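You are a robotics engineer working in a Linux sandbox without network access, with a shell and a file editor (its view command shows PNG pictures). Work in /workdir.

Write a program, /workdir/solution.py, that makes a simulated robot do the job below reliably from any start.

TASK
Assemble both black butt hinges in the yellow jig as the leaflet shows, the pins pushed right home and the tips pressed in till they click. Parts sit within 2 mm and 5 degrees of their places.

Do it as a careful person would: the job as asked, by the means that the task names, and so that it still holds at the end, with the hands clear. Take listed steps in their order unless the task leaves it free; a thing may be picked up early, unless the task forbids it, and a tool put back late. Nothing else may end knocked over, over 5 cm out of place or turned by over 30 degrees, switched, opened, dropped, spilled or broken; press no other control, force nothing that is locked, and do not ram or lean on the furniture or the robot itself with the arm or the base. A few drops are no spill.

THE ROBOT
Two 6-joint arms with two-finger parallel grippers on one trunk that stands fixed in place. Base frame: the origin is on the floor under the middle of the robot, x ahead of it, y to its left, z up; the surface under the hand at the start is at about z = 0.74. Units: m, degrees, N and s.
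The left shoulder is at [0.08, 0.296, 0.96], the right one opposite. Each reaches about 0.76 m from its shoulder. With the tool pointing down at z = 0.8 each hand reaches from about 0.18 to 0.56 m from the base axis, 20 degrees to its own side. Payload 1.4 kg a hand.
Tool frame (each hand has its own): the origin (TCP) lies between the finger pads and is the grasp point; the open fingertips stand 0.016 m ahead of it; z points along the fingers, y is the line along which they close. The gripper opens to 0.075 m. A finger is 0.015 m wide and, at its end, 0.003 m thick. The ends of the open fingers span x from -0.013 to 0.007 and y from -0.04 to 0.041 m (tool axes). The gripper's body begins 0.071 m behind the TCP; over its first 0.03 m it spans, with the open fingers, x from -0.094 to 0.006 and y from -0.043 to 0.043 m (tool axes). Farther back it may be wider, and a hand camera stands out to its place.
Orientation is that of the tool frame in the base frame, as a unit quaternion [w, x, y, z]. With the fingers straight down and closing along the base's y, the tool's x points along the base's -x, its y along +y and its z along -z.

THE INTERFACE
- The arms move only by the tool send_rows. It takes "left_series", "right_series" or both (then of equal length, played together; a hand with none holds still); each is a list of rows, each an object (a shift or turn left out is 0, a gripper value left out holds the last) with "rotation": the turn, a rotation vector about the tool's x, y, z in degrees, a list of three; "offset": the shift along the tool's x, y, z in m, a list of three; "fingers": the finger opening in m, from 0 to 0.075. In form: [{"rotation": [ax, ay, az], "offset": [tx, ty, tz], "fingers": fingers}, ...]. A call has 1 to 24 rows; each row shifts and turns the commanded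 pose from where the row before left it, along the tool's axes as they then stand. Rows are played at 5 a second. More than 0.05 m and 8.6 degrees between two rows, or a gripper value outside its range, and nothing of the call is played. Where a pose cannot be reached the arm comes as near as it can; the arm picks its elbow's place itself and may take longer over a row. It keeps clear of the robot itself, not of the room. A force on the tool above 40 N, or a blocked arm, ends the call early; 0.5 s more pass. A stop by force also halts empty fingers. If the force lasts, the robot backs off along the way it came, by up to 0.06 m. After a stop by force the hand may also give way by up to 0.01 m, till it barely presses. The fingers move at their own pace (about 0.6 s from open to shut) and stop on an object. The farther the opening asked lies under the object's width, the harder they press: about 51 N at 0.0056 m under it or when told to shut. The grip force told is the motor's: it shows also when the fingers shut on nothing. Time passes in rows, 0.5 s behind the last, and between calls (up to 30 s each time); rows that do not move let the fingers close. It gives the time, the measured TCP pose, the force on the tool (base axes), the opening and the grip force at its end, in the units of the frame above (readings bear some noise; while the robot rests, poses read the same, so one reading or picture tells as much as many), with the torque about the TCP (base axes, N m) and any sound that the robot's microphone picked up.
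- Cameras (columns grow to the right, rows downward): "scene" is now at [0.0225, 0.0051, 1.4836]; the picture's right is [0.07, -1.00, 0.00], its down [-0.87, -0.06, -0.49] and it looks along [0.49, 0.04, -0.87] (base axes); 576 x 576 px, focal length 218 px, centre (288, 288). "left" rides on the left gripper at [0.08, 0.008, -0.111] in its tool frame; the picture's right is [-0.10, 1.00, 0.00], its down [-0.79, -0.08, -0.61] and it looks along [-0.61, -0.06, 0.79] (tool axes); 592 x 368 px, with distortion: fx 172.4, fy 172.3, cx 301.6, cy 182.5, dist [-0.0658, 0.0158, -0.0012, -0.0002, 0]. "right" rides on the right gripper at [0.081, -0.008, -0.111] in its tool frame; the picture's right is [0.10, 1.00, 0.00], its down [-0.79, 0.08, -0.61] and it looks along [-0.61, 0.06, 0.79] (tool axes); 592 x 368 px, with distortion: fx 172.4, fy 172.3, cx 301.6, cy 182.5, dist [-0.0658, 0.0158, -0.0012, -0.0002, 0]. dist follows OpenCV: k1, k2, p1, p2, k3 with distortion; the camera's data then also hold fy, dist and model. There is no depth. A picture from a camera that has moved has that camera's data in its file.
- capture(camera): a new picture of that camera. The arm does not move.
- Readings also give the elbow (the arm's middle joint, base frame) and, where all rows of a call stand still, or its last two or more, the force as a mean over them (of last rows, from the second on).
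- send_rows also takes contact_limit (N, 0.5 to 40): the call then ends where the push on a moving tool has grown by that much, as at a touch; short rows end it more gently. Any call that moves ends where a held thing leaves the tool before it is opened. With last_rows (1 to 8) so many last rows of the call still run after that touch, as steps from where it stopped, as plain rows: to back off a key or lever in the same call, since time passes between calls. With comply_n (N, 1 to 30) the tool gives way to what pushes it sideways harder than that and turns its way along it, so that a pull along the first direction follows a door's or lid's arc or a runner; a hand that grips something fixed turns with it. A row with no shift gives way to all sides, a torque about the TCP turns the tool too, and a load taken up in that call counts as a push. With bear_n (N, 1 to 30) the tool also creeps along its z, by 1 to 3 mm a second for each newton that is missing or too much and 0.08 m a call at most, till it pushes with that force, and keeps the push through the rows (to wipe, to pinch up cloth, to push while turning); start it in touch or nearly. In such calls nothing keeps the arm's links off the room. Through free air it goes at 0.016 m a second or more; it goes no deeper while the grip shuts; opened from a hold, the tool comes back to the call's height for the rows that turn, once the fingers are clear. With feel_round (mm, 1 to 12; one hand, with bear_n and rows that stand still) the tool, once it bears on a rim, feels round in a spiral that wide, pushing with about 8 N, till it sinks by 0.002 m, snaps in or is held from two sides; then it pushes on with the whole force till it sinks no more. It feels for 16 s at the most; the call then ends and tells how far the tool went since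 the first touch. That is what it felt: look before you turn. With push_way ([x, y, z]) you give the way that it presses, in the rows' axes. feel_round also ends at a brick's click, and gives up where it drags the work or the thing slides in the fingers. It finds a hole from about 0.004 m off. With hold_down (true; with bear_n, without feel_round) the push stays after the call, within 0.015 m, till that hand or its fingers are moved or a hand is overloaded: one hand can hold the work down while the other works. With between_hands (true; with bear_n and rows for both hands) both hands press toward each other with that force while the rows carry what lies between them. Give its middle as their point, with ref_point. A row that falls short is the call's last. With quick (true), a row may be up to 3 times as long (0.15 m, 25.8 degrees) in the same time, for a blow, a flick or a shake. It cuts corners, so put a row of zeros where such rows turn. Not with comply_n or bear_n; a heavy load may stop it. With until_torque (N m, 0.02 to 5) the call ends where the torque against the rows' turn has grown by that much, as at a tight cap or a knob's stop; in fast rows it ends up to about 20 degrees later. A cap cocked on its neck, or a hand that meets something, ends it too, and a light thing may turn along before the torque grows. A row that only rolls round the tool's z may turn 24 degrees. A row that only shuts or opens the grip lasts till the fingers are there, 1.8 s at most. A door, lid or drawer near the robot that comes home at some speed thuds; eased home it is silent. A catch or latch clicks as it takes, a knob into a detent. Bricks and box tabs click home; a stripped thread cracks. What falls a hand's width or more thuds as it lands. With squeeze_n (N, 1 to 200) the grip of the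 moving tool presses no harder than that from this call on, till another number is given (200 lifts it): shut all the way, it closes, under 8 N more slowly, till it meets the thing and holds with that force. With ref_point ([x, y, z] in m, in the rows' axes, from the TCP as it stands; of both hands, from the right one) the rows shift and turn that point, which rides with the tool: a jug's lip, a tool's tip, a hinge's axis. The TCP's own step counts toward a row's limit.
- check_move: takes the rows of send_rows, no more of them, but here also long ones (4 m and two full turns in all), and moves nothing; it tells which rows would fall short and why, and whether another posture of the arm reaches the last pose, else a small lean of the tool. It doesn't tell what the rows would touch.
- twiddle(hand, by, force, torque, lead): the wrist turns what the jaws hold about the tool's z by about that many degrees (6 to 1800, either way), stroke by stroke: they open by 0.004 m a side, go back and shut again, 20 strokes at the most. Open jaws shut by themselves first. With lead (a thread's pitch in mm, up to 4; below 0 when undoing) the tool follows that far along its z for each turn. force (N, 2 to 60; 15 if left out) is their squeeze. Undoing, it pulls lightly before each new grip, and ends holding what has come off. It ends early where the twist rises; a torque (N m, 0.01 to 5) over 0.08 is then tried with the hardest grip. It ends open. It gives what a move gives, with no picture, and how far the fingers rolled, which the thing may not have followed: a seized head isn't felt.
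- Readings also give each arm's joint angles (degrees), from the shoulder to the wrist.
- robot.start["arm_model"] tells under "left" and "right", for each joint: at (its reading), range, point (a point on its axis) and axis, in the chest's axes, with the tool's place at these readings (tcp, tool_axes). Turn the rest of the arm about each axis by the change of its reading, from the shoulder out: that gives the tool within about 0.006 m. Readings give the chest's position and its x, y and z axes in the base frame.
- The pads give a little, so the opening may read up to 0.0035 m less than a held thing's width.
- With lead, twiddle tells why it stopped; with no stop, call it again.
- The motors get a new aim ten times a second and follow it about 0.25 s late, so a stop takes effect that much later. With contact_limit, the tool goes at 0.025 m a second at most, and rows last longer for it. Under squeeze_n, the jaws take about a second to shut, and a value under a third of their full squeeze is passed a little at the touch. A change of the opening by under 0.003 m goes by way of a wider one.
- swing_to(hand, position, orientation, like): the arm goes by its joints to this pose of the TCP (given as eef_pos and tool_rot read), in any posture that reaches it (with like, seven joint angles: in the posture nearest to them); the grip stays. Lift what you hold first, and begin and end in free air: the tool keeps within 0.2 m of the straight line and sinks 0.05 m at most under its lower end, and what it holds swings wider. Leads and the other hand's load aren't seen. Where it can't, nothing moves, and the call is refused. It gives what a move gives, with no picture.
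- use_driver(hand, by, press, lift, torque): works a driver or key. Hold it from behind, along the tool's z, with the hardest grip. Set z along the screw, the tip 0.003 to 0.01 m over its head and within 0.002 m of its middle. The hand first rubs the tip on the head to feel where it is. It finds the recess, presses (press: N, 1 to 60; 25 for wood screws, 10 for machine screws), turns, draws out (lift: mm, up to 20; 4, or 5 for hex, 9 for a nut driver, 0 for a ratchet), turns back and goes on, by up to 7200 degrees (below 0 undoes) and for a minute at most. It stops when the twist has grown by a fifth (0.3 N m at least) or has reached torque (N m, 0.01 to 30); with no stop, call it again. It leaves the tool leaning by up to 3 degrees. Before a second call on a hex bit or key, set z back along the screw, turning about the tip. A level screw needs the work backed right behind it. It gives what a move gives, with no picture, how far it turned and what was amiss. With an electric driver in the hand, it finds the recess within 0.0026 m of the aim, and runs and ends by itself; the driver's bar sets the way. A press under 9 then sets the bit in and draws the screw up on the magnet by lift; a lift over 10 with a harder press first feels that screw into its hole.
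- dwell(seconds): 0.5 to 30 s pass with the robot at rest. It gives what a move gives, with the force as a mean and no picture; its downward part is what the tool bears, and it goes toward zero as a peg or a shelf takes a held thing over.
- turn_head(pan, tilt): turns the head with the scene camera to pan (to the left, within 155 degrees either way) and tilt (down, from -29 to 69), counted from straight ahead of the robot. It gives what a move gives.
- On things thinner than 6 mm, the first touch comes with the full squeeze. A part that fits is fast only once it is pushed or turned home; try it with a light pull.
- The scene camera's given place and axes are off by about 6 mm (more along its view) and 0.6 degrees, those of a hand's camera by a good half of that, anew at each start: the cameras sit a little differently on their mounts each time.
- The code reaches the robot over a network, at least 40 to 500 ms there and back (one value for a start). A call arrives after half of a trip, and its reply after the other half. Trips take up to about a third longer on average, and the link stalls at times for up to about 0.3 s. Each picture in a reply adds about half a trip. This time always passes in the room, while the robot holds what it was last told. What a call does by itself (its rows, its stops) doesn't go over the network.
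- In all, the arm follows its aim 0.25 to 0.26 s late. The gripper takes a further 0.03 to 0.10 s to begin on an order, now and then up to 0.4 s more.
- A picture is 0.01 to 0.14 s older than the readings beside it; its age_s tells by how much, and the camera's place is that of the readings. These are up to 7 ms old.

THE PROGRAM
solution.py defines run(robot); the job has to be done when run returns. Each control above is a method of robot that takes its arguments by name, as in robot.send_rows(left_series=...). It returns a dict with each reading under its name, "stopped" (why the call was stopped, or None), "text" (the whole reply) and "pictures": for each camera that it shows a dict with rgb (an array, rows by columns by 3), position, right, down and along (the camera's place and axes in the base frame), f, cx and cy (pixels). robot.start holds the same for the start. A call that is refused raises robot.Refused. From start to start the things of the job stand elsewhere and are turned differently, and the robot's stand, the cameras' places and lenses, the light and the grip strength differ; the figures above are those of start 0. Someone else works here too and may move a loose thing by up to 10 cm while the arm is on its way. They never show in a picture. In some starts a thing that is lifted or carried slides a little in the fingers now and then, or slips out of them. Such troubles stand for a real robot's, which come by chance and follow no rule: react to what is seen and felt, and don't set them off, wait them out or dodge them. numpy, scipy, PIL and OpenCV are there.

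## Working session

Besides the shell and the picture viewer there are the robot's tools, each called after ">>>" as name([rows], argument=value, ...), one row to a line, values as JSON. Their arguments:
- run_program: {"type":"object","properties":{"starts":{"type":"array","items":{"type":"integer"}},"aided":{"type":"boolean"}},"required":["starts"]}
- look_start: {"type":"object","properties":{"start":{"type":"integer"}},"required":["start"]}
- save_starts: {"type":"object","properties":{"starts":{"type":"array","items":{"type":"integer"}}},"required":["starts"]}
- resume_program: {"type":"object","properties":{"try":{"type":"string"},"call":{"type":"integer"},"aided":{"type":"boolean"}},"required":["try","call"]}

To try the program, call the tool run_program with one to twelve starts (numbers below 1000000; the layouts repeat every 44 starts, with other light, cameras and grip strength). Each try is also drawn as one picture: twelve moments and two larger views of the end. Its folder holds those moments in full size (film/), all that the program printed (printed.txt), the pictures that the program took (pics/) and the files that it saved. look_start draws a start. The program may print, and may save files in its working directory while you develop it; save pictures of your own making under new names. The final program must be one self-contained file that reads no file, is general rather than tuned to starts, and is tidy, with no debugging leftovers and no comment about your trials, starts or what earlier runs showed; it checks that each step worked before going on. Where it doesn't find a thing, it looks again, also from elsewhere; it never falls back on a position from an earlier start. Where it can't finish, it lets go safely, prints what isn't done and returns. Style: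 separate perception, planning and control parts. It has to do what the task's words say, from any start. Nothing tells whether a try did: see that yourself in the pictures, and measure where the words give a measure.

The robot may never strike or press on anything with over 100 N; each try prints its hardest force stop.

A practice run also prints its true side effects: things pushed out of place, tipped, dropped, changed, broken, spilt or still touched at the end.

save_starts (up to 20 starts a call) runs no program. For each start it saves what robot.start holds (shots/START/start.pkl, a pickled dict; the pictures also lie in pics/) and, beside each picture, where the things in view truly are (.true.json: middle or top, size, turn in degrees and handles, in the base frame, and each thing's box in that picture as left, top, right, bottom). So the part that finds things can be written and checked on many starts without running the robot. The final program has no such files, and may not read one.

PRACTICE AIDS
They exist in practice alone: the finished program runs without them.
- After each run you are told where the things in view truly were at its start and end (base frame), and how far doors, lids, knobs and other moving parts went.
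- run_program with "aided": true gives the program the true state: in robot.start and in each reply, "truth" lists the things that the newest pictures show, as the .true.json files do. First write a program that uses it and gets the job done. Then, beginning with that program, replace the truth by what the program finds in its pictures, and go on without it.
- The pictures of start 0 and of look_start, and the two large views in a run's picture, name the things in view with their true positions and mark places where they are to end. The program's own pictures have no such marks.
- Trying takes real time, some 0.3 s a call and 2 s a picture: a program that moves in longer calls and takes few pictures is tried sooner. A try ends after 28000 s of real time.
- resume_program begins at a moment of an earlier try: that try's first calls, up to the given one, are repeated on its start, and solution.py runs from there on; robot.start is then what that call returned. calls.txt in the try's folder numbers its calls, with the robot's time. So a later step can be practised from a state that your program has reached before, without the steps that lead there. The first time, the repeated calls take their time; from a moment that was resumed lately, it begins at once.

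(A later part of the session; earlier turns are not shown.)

```bash
cd /workdir && cat src/a_base.py src/b_shapes.py
```

```text
"""Assembles two butt hinges in their jig: for each nest two leaves, then the pin, then the tip.

The parts of this file, in order:
  geometry    rigid motions, and the shapes of the jig, the holders, the parts and the hand
  perception  the shapes are searched for in the pictures, and their edges fitted to them
  planning    the arm's kinematics and errors, and the choice of grips and viewpoints
  control     the moves of one arm
  the job     the steps of the leaflet, each with its check
"""
import copy
import itertools

import cv2
import numpy as np
from scipy.linalg import eigvalsh
from scipy.ndimage import binary_dilation, gaussian_filter1d, zoom
from scipy.optimize import linprog
from scipy.spatial import ConvexHull
from scipy.spatial.transform import Rotation

MM = 0.001
DEG = np.pi / 180
X, Y, Z = np.eye(3)


class Trouble(Exception):
    """A step did not go as planned."""


class Blocked(Trouble):
    """The arm stopped because it could not follow its command."""


# ======================================================================================
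# Geometry: rigid motions (4 x 4 matrices; a twist is a shift followed by a rotation vector)
# ======================================================================================

def unit(v):
    v = np.asarray(v, float)
    return v / np.maximum(np.linalg.norm(v, axis=-1, keepdims=True), 1e-12)


def rot(vector):
    return cv2.Rodrigues(np.asarray(vector, float))[0]


def rot_vector(matrix):
    return Rotation.from_matrix(matrix).as_rotvec()


def pose(position=(0, 0, 0), axes=None):
    out = np.eye(4)
    out[:3, 3] = position
    if axes is not None:
        out[:3, :3] = axes
    return out


def inverse(a):
    return pose(-a[:3, :3].T @ a[:3, 3], a[:3, :3].T)


def apply(a, points):
    return np.asarray(points, float) @ a[:3, :3].T + a[:3, 3]


def shifted(a, shift):
    return pose(a[:3, 3] + shift, a[:3, :3])


def twisted(a, twist):
    """The pose shifted, and turned about its own origin, along the outer axes."""
    return pose(a[:3, 3] + twist[:3], rot(twist[3:]) @ a[:3, :3])


def turned_about(a, point, vector):
    return pose(point, rot(vector)) @ shifted(a, -np.asarray(point))


def twist_between(a, b):
    return np.r_[b[:3, 3] - a[:3, 3], rot_vector(b[:3, :3] @ a[:3, :3].T)]


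def heading(a):
    return np.arctan2(a[1, 0], a[0, 0])


def spread(shifts, turns, axes=np.eye(3)):
    """Root of a twist's covariance, from its deviations in mm and degrees along the given axes."""
    return np.kron(np.eye(2), axes) * np.r_[np.ones(3) * shifts * MM, np.ones(3) * turns * DEG]


# ======================================================================================
# Geometry: the shapes, made of convex pieces (sizes in mm; a hinge's axis runs along y)
# ======================================================================================

TABLE_Z = 0.74
TABLE, YELLOW, SHADED, MIRRORED, STEEL, BLACK, WOOD, BRASS, HIDDEN = range(9)

KNUCKLE_RADIUS = 6.5 * MM
KNUCKLE_PITCH = 20.25 * MM
HINGE_HALF_LENGTH = 50 * MM
PLATE_THICKNESS = 3 * MM
HEAD_LENGTH = 16.5 * MM
PIN_LENGTH = 92 * MM
STEM_LENGTH = 6.5 * MM
NESTS = np.array([(55, 0, 30.5), (-65, 0, 30.5)]) * MM      # hinge axes in the jig, far nest first

# A finger's outline as its camera sees it, in tool axes; y counts outward from the gap.
FINGER_OUTLINE = np.array([(-36.9, 1.25, -20), (-6.3, -0.25, 13.85), (5.15, 0.15, 15.8), (5.9, 2.75, 16),
                           (6.15, 7.6, -11.7), (6.55, 22.35, -48)]) * MM


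class Solid:
    """A convex piece of a body, in one paint."""

    def __init__(self, corners, paint):
        self.corners, self.paint = np.asarray(corners, float) * MM, paint
        hull = ConvexHull(self.corners)
        keys = np.round(hull.equations * [1, 1, 1, 10], 4) + 0.0
        _, first, face = np.unique(keys, axis=0, return_index=True, return_inverse=True)
        face = face.ravel()
        self.planes, self.volume = hull.equations[first], hull.volume
        edges = np.array([(*np.delete(hull.simplices[i], k), face[i], face[j])
                          for i, around in enumerate(hull.neighbors) for k, j in enumerate(around)
                          if face[i] < face[j]])
        self.ends, self.faces = edges[:, :2], edges[:, 2:]
        self.centre = (self.corners.min(0) + self.corners.max(0)) / 2
        self.radius = np.linalg.norm(self.corners - self.centre, axis=1).max()

    def hit(self, eyes, rays):
        """Which rays meet the solid, how far from their eyes, and the normals of the faces met."""
        to_centre = self.centre - eyes
        along = np.sum(rays * to_centre, axis=1)
        near = np.flatnonzero((np.sum(to_centre ** 2, axis=1) - along ** 2 < self.radius ** 2)
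                              & (along > -self.radius))
        slope = rays[near] @ self.planes[:, :3].T
        slope[slope == 0] = 1e-12
        reach = -self.heights(eyes[near] if len(eyes) > 1 else eyes) / slope
        enter = np.where(slope < 0, reach, 0)
        met = enter.max(axis=1) < np.where(slope > 0, reach, np.inf).min(axis=1)
        return near[met], enter[met].max(axis=1), self.planes[enter[met].argmax(axis=1), :3]

    def heights(self, points):
        """How far the points lie outside each face."""
        return points @ self.planes[:, :3].T + self.planes[:, 3]


class Body:
    """A rigid thing and where it is thought to be."""

    def __init__(self, name, shape, place):
        self.name, self.shape, self.pose = name, shape, place

    def at(self, place):
        return Body(self.name, self.shape, place)

    def corners(self):
        return apply(self.pose, np.concatenate([solid.corners for solid in self.shape]))

    def centre(self):
        """The centre of mass."""
        return apply(self.pose, np.average([solid.centre for solid in self.shape], axis=0,
                                           weights=[solid.volume for solid in self.shape]))

    def distances(self, points):
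        """About how far the points lie from the body; below zero inside it."""
        own = apply(inverse(self.pose), points)
        return np.min([solid.heights(own).max(axis=1) for solid in self.shape], axis=0)


def cast(eyes, rays, bodies):
    """Depth, paint and normal of what each ray meets first; the table lies behind all."""
    eyes = np.atleast_2d(eyes)
    depth = np.where(rays[:, 2] < 0, (TABLE_Z - eyes[:, 2]) / np.minimum(rays[:, 2], -1e-9), np.inf)
    paint, normals = np.full(len(rays), TABLE), np.tile(Z, (len(rays), 1))
    for body in bodies:
        own_eyes, own_rays = apply(inverse(body.pose), eyes), rays @ body.pose[:3, :3]
        for solid in body.shape:
            met, reach, faces = solid.hit(own_eyes, own_rays)
            front = reach < depth[met]
            met = met[front]
            depth[met], paint[met], normals[met] = reach[front], solid.paint, faces[front] @ body.pose[:3, :3].T
    return depth, paint, normals


def render(eye, rays, bodies):
    """Depth and look along each ray: upright yellow faces lie in shade, and steel mirrors the yellow."""
    depth, paint, normals = cast(eye, rays, bodies)
    paint[(paint == YELLOW) & (normals[:, 2] < 0.5)] = SHADED
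    steel = np.flatnonzero((paint == STEEL) & (normals[:, 2] < 0.9))
    if len(steel):
        rays, normals = rays[steel], normals[steel]
        bounced = rays - 2 * normals * np.sum(rays * normals, axis=1, keepdims=True)
        beyond = cast(eye + rays * depth[steel, None] + 0.01 * MM * normals, bounced, bodies)[1]
        paint[steel[beyond == YELLOW]] = MIRRORED
    return depth, paint


def box(xs, ys, zs, paint):
    return Solid(list(itertools.product(xs, ys, zs)), paint)


def round_piece(profile, paint):
    """A piece turned about y, from (y, radius) pairs."""
    angles = (np.arange(20) + 0.5) * np.pi / 10
    return Solid([(1.006 * r * np.cos(a), y, 1.006 * r * np.sin(a)) for y, r in profile for a in angles], paint)


def bolt(x, y, radius, zs, sides):
    angles = np.arange(sides) * 2 * np.pi / sides
    return Solid([(x + radius * np.cos(a), y + radius * np.sin(a), z) for z in zs for a in angles], BLACK)


def board(half_x, half_y):
    """The wooden foot of a holder, screwed down at two corners."""
    return [box((-half_x, half_x), (-half_y, half_y), (0, 7.45), WOOD),
            *(bolt(s * (half_x - 7.5), -s * (half_y - 7.6), 4.4, (7.45, 8.45), 12) for s in (-1, 1))]


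def slab(middle, half, zs):
    """A yellow block with bevelled top edges."""
    return Solid([(*(middle + corner * (np.array(half) - inset)), z)
                  for corner in np.array([(1, 1), (1, -1), (-1, 1), (-1, -1)])
                  for inset, z in ((0, zs[0]), (0, zs[1] - 0.6), (0.6, zs[1]))], YELLOW)


def jig_shape():
    def wall(foot, top, flare):
        return [(0, foot), (0, top - 4.3), (flare, top), (7.3, top), (7.3, foot)]

    shape = [slab((0, 0), (119.9, 85.85), (1.6, 8))]
    shape += [bolt(x, y, 6.2, (8, 13), 6) for x in (-108.6, 108.6) for y in (-74.8, 74.8)]
    for middle, side in itertools.product((60.1, -59.9), (-1, 1)):
        shape.append(slab((middle, side * 33.7), (48.85, 16.2), (8, 24)))
        for end, inner in ((1, 16), (-1, 26.2)):
            shape.append(Solid([(middle + end * (41.7 + out), side * y, z)
                                for out, z in wall(24, 31, 2.35) for y in (18.9, 49.5)], STEEL))
            shape.append(Solid([(middle + end * x, side * (50.75 + out), z)
                                for out, z in wall(8, 32.15, 2.7) for x in (inner, 49)], STEEL))
    return shape


def tray_shape():
    return board(84.7, 134.5) + [box((-71.5, 66), (middle + side * 18.8, middle + side * 44.2), (7.45, 18), WOOD)
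                                 for middle in (-67, 67) for side in (-1, 1)]


def post(x, y, half_length, top, margin):
    return box((x - 4 - margin, x + 4 + margin), (y - half_length - margin, y + half_length + margin),
               (7.45, top + margin), WOOD)


def pin_rack_shape(margin=0.0):
    return board(44.7, 65.7) + [post(x, y, 4, 21.3, margin) for x in (-24, 24) for y in (-30, 38)]


def tip_rack_shape(margin=0.0):
    return board(21.6, 54.7) + [post(0, y, 7, 17, margin) for y in (-28, 28)]


def leaf_shape(width, knuckles):
    """The plate, which runs to x = width, then the knuckles, then the webs that join them."""
    inner, spans = np.copysign(7.8, width), [(20.3 * k - 9.35, 20.3 * k + 9.35) for k in knuckles]
    return [box((inner, width), (-50, 50), (-6.5, -3.35), BLACK),
            *(round_piece([(y, 6.15) for y in span], BLACK) for span in spans),
            *(box((0, inner), span, (-6.5, -3.35), BLACK) for span in spans)]


def button_shape(way, length, taper):
    """A pin or a tip: its origin is at the shoulder, and its shank runs the given way along y."""
    return [round_piece([(0, 6.4), (-way * 12.4, 6.4), (-way * 15, 5.2), (-way * 16.2, 2.6)], BRASS),
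            round_piece([(0, 2.8), (way * (length - taper), 2.8), (way * length, 1.3)], BRASS)]


def hand_shape(gap, margin=0.0):
    """The fingers and the gripper's body, grown by a margin."""
    def section(z, back, inner, outer, side):
        return [(x, side * (gap / 2 / MM + y), z) for x in (back - 1.4 * margin, 6.1 + margin)
                for y in (inner - margin, outer + margin)]

    levels = [(16 + margin, -4.4, 0, 2.8), (-11.7, -29.4, 0.9, 7.6), (-66, -78, 2.5, 30)]
    fingers = [Solid(section(*low, side) + section(*high, side), HIDDEN)
               for side in (-1, 1) for low, high in zip(levels, levels[1:])]
    half = gap / 2 / MM + 30 + margin
    return fingers + [box((-100, 7 + margin), (-half, half), (-80, -65 + margin), HIDDEN),
                      box((-100, 10 + margin), (-37 - margin, 37 + margin), (-200, -72 + margin), HIDDEN)]


JIG, TRAY, PIN_RACK, TIP_RACK = "jig", "leaf tray", "pin rack", "tip rack"
LEAF3, LEAF2, PIN, TIP = "three-knuckle leaf", "two-knuckle leaf", "pin", "tip"
SHADE = "shade under the knuckles"
SHAPES = {JIG: jig_shape(), TRAY: tray_shape(), PIN_RACK: pin_rack_shape(), TIP_RACK: tip_rack_shape(),
          LEAF3: leaf_shape(46.2, (-2, 0, 2)), LEAF2: leaf_shape(-35.65, (-1, 1)),
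          PIN: button_shape(1, 91.7, 5), TIP: button_shape(-1, 6, 2.3),
          SHADE: [box((-9, 9), (-50, 50), (-6.6, -6.3), HIDDEN)]}
LEAVES = (LEAF3, LEAF2)

# The screw holes of a leaf, the two next to its knuckles first.
SCREW_HOLES = {name: np.array([(inner, 13.1, -4.3), (inner, -13.1, -4.3), (outer, 39.1, -4.3), (outer, -39.1, -4.3)]) * MM
               for name, inner, outer in ((LEAF3, 30.2, 37.1), (LEAF2, -19.8, -26.5))}

# Each kind of part has a holder, with two slots.
HOLDERS = {LEAF3: TRAY, LEAF2: TRAY, PIN: PIN_RACK, TIP: TIP_RACK}
SLOTS = {LEAF3: [(21.8, -67, 24.5), (21.8, 67, 24.5)], LEAF2: [(-25.5, -67, 24.5), (-25.5, 67, 24.5)],
         PIN: [(-24, -40, 24.3), (24, -40, 24.3)], TIP: [(0, -35, 23.3), (0, 21, 23.3)]}

# The racks with some space around their posts, for reaching in beside them.
RACK_SPACES = {PIN_RACK: pin_rack_shape(2.5), TIP_RACK: tip_rack_shape(2.5)}

# The space behind the jig, where the leaflet leans back; the hands keep out of it.
LEAFLET_SPACE = [Solid([(x, y, z) for z in (0, 270) for x in (125 + 0.3 * z, 450) for y in (-350, 350)], HIDDEN)]


def body_of(name, place):
    return Body(name, SHAPES[name], place)


def underside(name):
    """Points on which a part can rest, in its own axes."""
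    corners = np.concatenate([solid.corners for solid in SHAPES[name]])
    low, high = corners.min(axis=0) + 0.3 * MM, corners.max(axis=0) - 0.3 * MM
    xs = np.linspace(low[0], high[0], 12) if name in LEAVES else [0]
    below = np.array([(x, y, -0.02) for x in xs for y in np.linspace(low[1], high[1], 30)])
    depth = cast(below, np.tile(Z, (len(below), 1)), [body_of(name, pose())])[0]
    return (below + depth[:, None].clip(0, 1) * Z)[depth < 1]


UNDERSIDES = {name: underside(name) for name in HOLDERS}


def rested(name, place, scene):
    """The part at that spot, lowered and tilted till it rests on what lies under it.

    A pin or tip is taken to tip over an edge only where its centre lies well beyond it.
    """
    body = body_of(name, place)
    roll, poise = (0.25, 0) if name in LEAVES else (0, 2.5 * MM)
    for _ in range(4):
        points, centre = apply(body.pose, UNDERSIDES[name]), body.centre()
        gaps = cast(points + 0.1 * Z, np.tile(-Z, (len(points), 1)), scene)[0] - 0.1
        axes = np.kron([[1], [-1]], unit(body.pose[:3, :2].T * [1, 1, 0]))
        rises = np.column_stack([np.ones(len(points)), *(np.cross(axis, points - centre)[:, 2] for axis in axes)])
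        move = linprog([1] + 4 * [poise], -rises, gaps, bounds=[(None, None)] + 2 * [(0, 0.25), (0, roll)]).x
        turn = move[1:] @ axes
        body.pose = shifted(turned_about(body.pose, centre, turn), move[0] * Z)
        if np.linalg.norm(turn) < 0.5 * DEG:
            break
    return body
```

```bash
cd /workdir && cat src/e_plan.py src/f_control.py
```

```text
# ======================================================================================
# Planning: the arm's kinematics and its errors
# ======================================================================================

FOLDED_ELBOW = 146 * DEG     # bent much more, the arm meets the robot's trunk


class Kinematics:
    """The six moving joints of one arm, from the robot's own arm model."""

    def __init__(self, start, side):
        model = start["arm_model"][side]
        self.moving = [i for i, (low, high) in enumerate(model["range"]) if high > low]
        chest = pose(start["chest position"], np.array(start["chest axes"]).T)
        self.home = np.radians(model["at"])[self.moving]
        self.limits = np.radians(model["range"])[self.moving]
        self.points = apply(chest, np.array(model["point"])[self.moving])
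        self.axes = unit(np.array(model["axis"])[self.moving]) @ chest[:3, :3].T
        self.tool = chest @ pose(model["tcp"], Rotation.from_matrix(np.array(model["tool_axes"]).T).as_matrix())
        self.wrist = apply(inverse(self.tool), self.points[3])      # in the tool frame
        self.wrist_error = np.zeros(3)                              # how far it truly lies from where it is read

    def forward(self, angles):
        """The tool's pose, and its twist for each joint's turn."""
        turn, shift = np.eye(3), np.zeros(3)
        axes, points = np.empty((6, 3)), np.empty((6, 3))
        for i in range(6):
            axes[i], points[i] = turn @ self.axes[i], turn @ self.points[i] + shift
            turn = turn @ rot(self.axes[i] * (angles[i] - self.home[i]))
            shift = points[i] - turn @ self.points[i]
        tool = pose(shift, turn) @ self.tool
        return tool, np.vstack([np.cross(axes, tool[:3, 3] - points).T, axes.T])

    def solve(self, goal, angles):
        """Joint angles for a pose, sought from the given ones; None where it is out of reach."""
        scale = np.array([1, 1, 1, 0.2, 0.2, 0.2])
        for _ in range(25):
            tool, jacobian = self.forward(angles)
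            miss = np.r_[goal[:3, 3] - tool[:3, 3], cv2.Rodrigues(goal[:3, :3] @ tool[:3, :3].T)[0].ravel()] * scale
            if np.linalg.norm(miss) < 3e-5:
                return angles
            jacobian = jacobian * scale[:, None]
            step = np.linalg.solve(jacobian.T @ jacobian + 2e-5 * np.eye(6), jacobian.T @ miss)
            angles = np.clip(angles + step * min(1, 0.4 / np.abs(step).max()), *self.limits.T)
        return None

    def strain(self, goal):
        """Zero for a true pose in easy reach, one or more near a joint's end, infinite out of reach."""
        angles = self.solve(shifted(goal, -self.wrist_error), np.radians([0, 35, 80, 45, 90, 0]))
        if angles is None:
            return np.inf
        room = np.minimum(angles - self.limits[:, 0], self.limits[:, 1] - angles)
        room[2] = angles[2] - self.limits[2, 0]
        lacking = np.r_[np.radians([16, 16, 65, 16, 16, 14]) - room, angles[2] - FOLDED_ELBOW]
        return float(np.sum(np.maximum(lacking / np.radians([8, 8, 14, 8, 8, 6, 4]), 0) ** 2))


class ArmError:
    """Learns from the pictures how the true tool pose differs from the reading (a Gaussian process).

    The difference is a sum of joint offsets, the joints' play, an error common to the whole
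    table, and a rest that changes slowly with the posture.
    """

    OFFSETS = np.radians([1.2, 1.2, 1.2, 2.0, 2.0, 3.0])
    PLAY = np.radians([0.2, 0.1, 0.1, 0.15, 0.25, 0.3])
    COMMON = spread(np.array([7, 7, 2]), np.array([0.3, 0.3, 1.0])) ** 2
    REST = spread(3, 0.7) ** 2

    def __init__(self, kinematics):
        self.kinematics, self.states, self.errors, self.noises = kinematics, [], [], []
        self.precision = np.zeros((0, 0))

    def state(self, angles, travel):
        return angles, travel, self.kinematics.forward(angles)[1]

    def kernel(self, a, b):
        joints = self.OFFSETS ** 2 + self.PLAY ** 2 * np.exp(-np.abs(a[1] - b[1]) / (0.5 * DEG))
        near = np.exp(-0.5 * np.sum((a[0] - b[0]) ** 2) / (25 * DEG) ** 2)
        return (a[2] * joints) @ b[2].T + self.COMMON + near * self.REST

    def learn(self, angles, travel, error, covariance):
        self.states.append(self.state(angles, travel))
        self.errors.append(error)
        self.weigh(self.noises + [covariance + spread(0.1, 0.05) ** 2])

    def distrust(self):
        """Takes all that was learnt so far as less sure."""
        if self.states:
            self.weigh([noise + self.REST for noise in self.noises])

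    def weigh(self, noises):
        self.noises = noises
        self.precision = np.linalg.inv(np.block([[self.kernel(a, b) + (noise if a is b else 0) for b in self.states]
                                                 for a, noise in zip(self.states, noises)]))

    def predict(self, angles, travel):
        """The expected error and its covariance."""
        here = self.state(angles, travel)
        if not self.states:
            return np.zeros(6), self.kernel(here, here)
        cross = np.hstack([self.kernel(here, state) for state in self.states])
        gain = cross @ self.precision
        return gain @ np.concatenate(self.errors), self.kernel(here, here) - gain @ cross.T


# ======================================================================================
# Planning: grips and viewpoints
# ======================================================================================

DOWN = np.diag([-1.0, 1.0, -1.0])
CAMERA = np.array([80, 0, -111]) * MM       # about where a hand's camera sits, in the tool frame
LEANS = np.arange(0, 51, 5) * DEG
SLANTS = np.arange(0, 41, 5) * DEG


def astride(side, lean, slant):
    """The tool's axes for fingers that close across a hinge's axis, with the camera outward.

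    The fingers lean away from the robot, about that axis, and slant toward the robot's middle;
    both lengthen the reach.
    """
    return rot(-lean * Y) @ rot(-side * slant * X) @ rot(-side * np.pi / 2 * Z) @ DOWN


def grip_on(side, along, depth, lean, slant):
    """The tool's pose in a part's axes: the pads meet the axis at y = along and reach depth beyond it."""
    axes = astride(side, 0, slant)
    pad = (FINGER_OUTLINE * [1, 0, 1] @ axes.T)[:, 1:]
    lowest = np.argmin(pad[:, 1])
    level = pad[lowest, 1] + depth
    ends = [np.interp(level, edge[:, 1], edge[:, 0]) for edge in (pad[lowest::-1], pad[lowest:])]
    return pose(axes=rot(-lean * Y)) @ pose((0, along - np.mean(ends), -level), axes)


def handles(name, side, stowing):
    """Where a part can be held, best first: the place along its axis, and the greatest depth.

    A pin or tip that is only to be stowed in its rack may also be held less deep, or by the shank.
    """
    if name in LEAVES:
        return [(side * k * KNUCKLE_PITCH, 5.5 * MM) for k in ((0, 2, -2) if name == LEAF3 else (1, -1))]
    if name == TIP:
        firm, slight = [(11.5, 9), (9.5, 4.5)], [(7, 2.5), (7, 0.5)]
    else:
        firm, slight = [(-8, 9), (-7.5, 4.5)], [(30, 6), (30, 3), (45, 3), (-7, 2.5), (60, 2.5), (-7, 0.5)]
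    return np.array(firm + slight if stowing else firm) * MM


def grip_for(name, side, handle, lean, slant):
    """Leaves are held by a knuckle, as deep as the plate allows; pins and tips by the head."""
    along, depth = handle
    if name in LEAVES:
        rise = np.sin(lean) * (1 if name == LEAF3 else -1)
        room = KNUCKLE_RADIUS - PLATE_THICKNESS + min(KNUCKLE_RADIUS * rise, (KNUCKLE_RADIUS + 2.8 * MM) * rise)
        depth = min(room / np.cos(lean), depth)
    return grip_on(side, along, depth, lean, slant)


STRADDLE = 22 * MM          # the fingers' opening on the way to and from a part
HAND_POINTS = np.concatenate([zoom(solid.corners.reshape(2, 2, 2, 3), (5, 3, 1, 1), order=1).reshape(-1, 3) for solid in
                              hand_shape(STRADDLE) + [box((55, 105), (-25, 25), (-135, -90), HIDDEN)]])


def has_room(tool, obstacles):
    points = apply(tool, HAND_POINTS)
    return points[:, 2].min() > TABLE_Z and all(body.distances(points).min() > -0.7 * MM for body in obstacles)


def tipped(seat, angle):
    """A two-knuckle leaf's pose with its outer edge on the seat and its knuckles raised."""
    edge = apply(seat, SHAPES[LEAF2][0].corners.min(axis=0))
    return shifted(turned_about(seat, edge, -angle * seat[:3, 1]), PLATE_THICKNESS * np.sin(angle) * seat[:3, 0])


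def transfer_cost(name, slant, first, second):
    """How awkward it is to take a part with one lean and to bring it with another."""
    turn, cost = second - first, (first ** 2 + second ** 2) / (60 * DEG) ** 2
    if name == LEAF3:
        return np.inf if turn else cost + (slant / (45 * DEG)) ** 2 + ((first - 12 * DEG) / (28 * DEG)) ** 4
    if name == LEAF2:
        return np.inf if turn < 0 else (cost + (slant / (35 * DEG)) ** 2 + (max(first, 0) / (9 * DEG)) ** 4
                                        + (turn / (16 * DEG)) ** 2)
    return cost + ((slant - 28 * DEG) / (20 * DEG)) ** 2


def plan_transfer(kinematics, side, part, seat, obstacles, stowing=False):
    """The grip for taking a part, and the part's pose for bringing it to a seat; None where there is none.

    A pin or tip may be turned about its axis on the way, and a two-knuckle leaf may arrive
    tipped, where the seat needs a greater lean than the grip can have. For stowing a part in its
    holder, the camera may stand on either side.
    """
    leans = np.arange(-16, 50, 4) * DEG
    for side in (side, -side) if stowing else (side,):
        for handle in handles(part.name, side, stowing):
            plans = []
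            for slant in SLANTS if handle[1] > 4 * MM else SLANTS[:3]:
                grips = [grip_for(part.name, side, handle, lean, slant) for lean in leans]
                taking = [kinematics.strain(tool) if has_room(tool, obstacles) else np.inf for tool in part.pose @ grips]
                bringing = [kinematics.strain(tool) for tool in seat @ grips]
                for first, second in itertools.product(range(len(leans)), repeat=2):
                    cost = taking[first] + bringing[second] + transfer_cost(part.name, slant, leans[first], leans[second])
                    if cost < 12:
                        plans.append((cost, grips[first], leans[second] - leans[first]))
            for _, grip, turn in sorted(plans, key=lambda plan: plan[0]):
                arrival = tipped(seat, turn) if part.name == LEAF2 else seat @ pose(axes=rot(-turn * Y))
                if has_room(arrival @ grip, obstacles):
                    return grip, arrival
    return None


def easiest(kinematics, choices):
    """Of (cost, pose) pairs, the pose with the least cost and strain together."""
    cost, tool = min(((cost + kinematics.strain(tool), tool) for cost, tool in choices), key=lambda pair: pair[0],
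                     default=(np.inf, None))
    if cost > 12:
        raise Trouble("a place is out of the arm's reach")
    return tool


def viewpoint(kinematics, side, point, distance, wide=False):
    """A tool pose from which the hand's camera looks down on a point, as steeply as the reach allows.

    The camera stands beside the hand, and sees the hinges end on; for a wide view it may also
    stand on the robot's side of the hand, and then sees far to the left and right.
    """
    bearing = rot(np.arctan2(*(point - kinematics.points[0])[1::-1]) * Z)
    stances = [(1.8 * wide + (aside / (60 * DEG)) ** 2, astride(side, lean, 0), -side * np.tan(aside))
               for lean in np.arange(0, 66, 5) * DEG for aside in np.array([0, 15, 30, 42]) * DEG if aside <= lean]
    stances += [(0, rot(-lean * Y) @ DOWN, 0) for lean in LEANS if wide]
    choices = []
    for cost, axes, aside in stances:
        ray = bearing @ axes @ unit((-0.2, aside, 1))
        choices.append((cost + (np.arccos(-ray[2]) / (30 * DEG)) ** 2,
                        pose(point - distance * ray, bearing @ axes) @ pose(-CAMERA)))
    return easiest(kinematics, choices)


def plan_push(kinematics, side, seat):
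    """The tool's pose with the fingers' slanted edges against a head that is home, and where they touch."""
    def against(lean, slant):
        upper, lower = FINGER_OUTLINE[:2] * [1, 0, 1] @ astride(side, 0, slant).T
        touch = lower + (upper - lower) * 5 * MM / (upper - lower)[2]
        return seat @ pose(axes=rot(-lean * Y)) @ pose(side * HEAD_LENGTH * Y - touch, astride(side, 0, slant))

    tool = easiest(kinematics, (((lean / (45 * DEG)) ** 2 + ((slant - 32 * DEG) / (15 * DEG)) ** 2, against(lean, slant))
                                for lean, slant in itertools.product(LEANS, SLANTS[3:])))
    return tool, apply(inverse(tool) @ seat, side * HEAD_LENGTH * Y)


# ======================================================================================
# Control: one arm
# ======================================================================================

OPEN = 0.075
JOINT_STIFFNESS = np.array([80, 80, 80, 10, 10, 10])      # N m per radian


class Arm:
    """Moves are given in true poses; the arm turns them into commands for its soft joints."""

    def __init__(self, robot, name):
        self.robot, self.name, self.side = robot, name, 1 if name == "left" else -1
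        self.kinematics = Kinematics(robot.start, name)
        self.error = ArmError(self.kinematics)
        self.angles, self.travel = self.kinematics.home, np.zeros(6)
        self.note(robot.start)
        self.command = self.reading
        self.lead = np.zeros(6)     # how far the command lies from the reading in free air
        self.mount = None           # the camera's pose in the tool frame
        self.held = None            # the part in the fingers
        self.hold = None            # its pose in the tool frame
        self.clicks = 0             # how many snaps were heard during this arm's moves

    def note(self, reply):
        w, x, y, z = reply[f"{self.name}_tool_rot"]
        self.reading = pose(reply[f"{self.name}_eef_pos"], Rotation.from_quat([x, y, z, w]).as_matrix())
        angles = np.radians(reply[f"{self.name}_joint angles"])[self.kinematics.moving]
        self.travel = self.travel + np.abs(angles - self.angles)
        self.angles, self.reply = angles, reply
        self.gap = reply[f"{self.name}_finger_gap"]
        self.force = np.array(reply[f"{self.name}_force"])

    @property
    def tool(self):
        """The best guess of the true tool pose."""
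        return twisted(self.reading, self.error.predict(self.angles, self.travel)[0])

    def learn(self, tool, covariance):
        """Takes in where a picture shows the tool to be."""
        self.error.learn(self.angles, self.travel, twist_between(self.reading, tool), covariance)
        self.kinematics.wrist_error = apply(tool - self.reading, self.kinematics.wrist)

    def reading_at(self, goal):
        """What the arm would read at a true pose."""
        reading, angles = twisted(goal, twist_between(self.tool, self.reading)), self.angles
        for _ in range(2):
            angles = self.kinematics.solve(reading, angles)
            if angles is None:
                raise Trouble(f"a pose is out of the {self.name} arm's reach")
            travel = self.travel + np.abs(angles - self.angles)
            reading = twisted(goal, -self.error.predict(angles, travel)[0])
        return reading

    def call(self, control, **arguments):
        try:
            self.note(getattr(self.robot, control)(**arguments))
        except self.robot.Refused as refusal:
            self.command = twisted(self.reading, self.lead)
            raise Trouble(f"the {self.name} arm refused a move: {refusal}") from refusal
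        self.clicks += any(sound in str(self.reply.get("heard")) for sound in ("snap", "click"))
        if stop := self.reply["stopped"] or ("out of reach" in self.reply["text"] and "fell short of a pose"):
            self.command = self.reading
            raise (Blocked if "blocked" in stop else Trouble)(f"the {self.name} arm {stop}")

    def capture(self):
        return Picture(self.robot.capture(camera=self.name)["pictures"][self.name])

    def swing(self, goal):
        x, y, z, w = Rotation.from_matrix(goal[:3, :3]).as_quat()
        self.call("swing_to", hand=self.name, position=goal[:3, 3].tolist(), orientation=[float(v) for v in (w, x, y, z)])
        self.command = goal

    def play(self, commands, step=25 * MM, fingers=None):
        """Leads the command along straight lines, by at most step a row; a long way ends slowly."""
        rows = []
        for command in commands:
            twist = twist_between(self.command, command)
            count = int(max(np.linalg.norm(twist[:3]) / step, np.linalg.norm(twist[3:]) / (7 * DEG))) + 1
            ease = [0.55, 0.3, 0.15] if step > 10 * MM and count > 1 else [1]
            for share in [1] * (count - 1) + ease:
                following = twisted(self.command, twist * share / count)
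                change, self.command = inverse(self.command) @ following, following
                rows.append({"offset": change[:3, 3].tolist(), "rotation": (rot_vector(change[:3, :3]) / DEG).tolist()})
        if fingers is not None:
            rows[0]["fingers"] = float(fingers)
        for first in range(0, len(rows), 24):
            self.call("send_rows", **{f"{self.name}_series": rows[first:first + 24]})

    def move(self, *goals, **options):
        """Goes through true poses."""
        self.play([twisted(self.reading_at(goal), self.lead) for goal in goals], **options)

    def settle(self, goal, within=1.0, tries=5, point=(0, 0, 0)):
        """Corrects the command till a point of the tool rests within so many mm of its true goal."""
        for _ in range(tries):
            lead = twist_between(self.reading, self.command)
            if np.linalg.norm((lead - self.lead)[:3]) > 32 * MM:
                self.play([twisted(self.reading, self.lead)], step=5 * MM)
                raise Trouble(f"something is in the {self.name} hand's way")
            tool = self.tool
            miss = twist_between(tool, goal)
            if (np.all(np.abs(apply(goal, point) - apply(tool, point)) < np.multiply(within, MM))
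                    and np.abs(miss[3:]).max() < max(np.min(within), 0.8) * DEG):
                self.lead = (self.lead + lead) / 2
                return True
            self.play([twisted(self.command, 0.7 * miss)], step=5 * MM)
        return False

    def reach(self, goal, within=1.0, tries=5, point=(0, 0, 0), **options):
        self.move(goal, **options)
        return self.settle(goal, within, tries, point)

    def fingers(self, gap):
        self.play([self.command], fingers=gap)

    def short(self, goal, way):
        """How far the tool still has to go along a way."""
        return (goal[:3, 3] - self.tool[:3, 3]) @ way

    def feed(self, goal, way, till, slack, steer):
        """Follows a line to till short of its goal; False where the tool falls behind by the slack."""
        lag = 0.0
        while (short := self.short(goal, way)) > till:
            stride = min(slack / 3, 3 * MM + short / 15, short - till + 1.5 * MM)
            aside = twist_between(self.tool, shifted(goal, -short * way))
            self.play([twisted(self.command, steer * aside + np.r_[stride * way, 0, 0, 0])], step=3 * MM)
            lag += stride - (short - self.short(goal, way))
            if lag > slack:
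                return False
        return True

    def loaded(self, force, point):
        """The command at which the joints exert that much more force at a point of the tool."""
        tool, jacobian = self.kinematics.forward(self.angles)
        torques = jacobian.T @ np.r_[force, np.cross(tool[:3, :3] @ point, force)]
        angles = self.kinematics.solve(self.command, self.angles)
        if angles is None:
            raise Trouble(f"the {self.name} arm cannot push any harder there")
        before, after = (self.kinematics.forward(angles + share * torques / JOINT_STIFFNESS)[0] for share in (0, 1))
        return twisted(self.command, twist_between(before, after))

    def press(self, goal, way, point, force, rock=0.0):
        """Raises the push step by step till a force or a click, and takes it back; False where nothing held against it."""
        commands, met, clicks = [self.command], True, self.clicks
        try:
            while met and 3 * len(commands) <= force and self.clicks == clicks:
                commands.append(self.loaded(3 * way, point))
                self.play(commands[-1:], step=5 * MM)
                met = self.short(goal, way) > -(9 + 1.5 * len(commands)) * MM
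            if met and rock and self.clicks == clicks:
                across = np.cross(way, Z)
                self.play([shifted(commands[-1], rock * side) for side in (-Z, Z, 2 * across, -2 * across, 0 * Z)],
                          step=3 * MM)
            self.play(commands[-2::-1], step=8 * MM)
        except Blocked:
            self.play(commands[:1], step=3 * MM)
        return met

    def sway(self, goal, way, across):
        """Slides what bears on an edge a little to either side; True once it has sunk past the edge."""
        start, short = self.command, self.short(goal, way)
        for side in np.array([1, -1]) * np.copysign(1, self.short(goal, across)):
            for _ in range(14):
                if self.short(goal, side * across) < -5 * MM or self.short(goal, way) < short - 1.5 * MM:
                    break
                self.play([self.loaded(0.8 * side * across + 0.1 * way, np.zeros(3))], step=2 * MM)
        self.play([start], step=4 * MM)
        return self.short(goal, way) < short - 1.5 * MM
```

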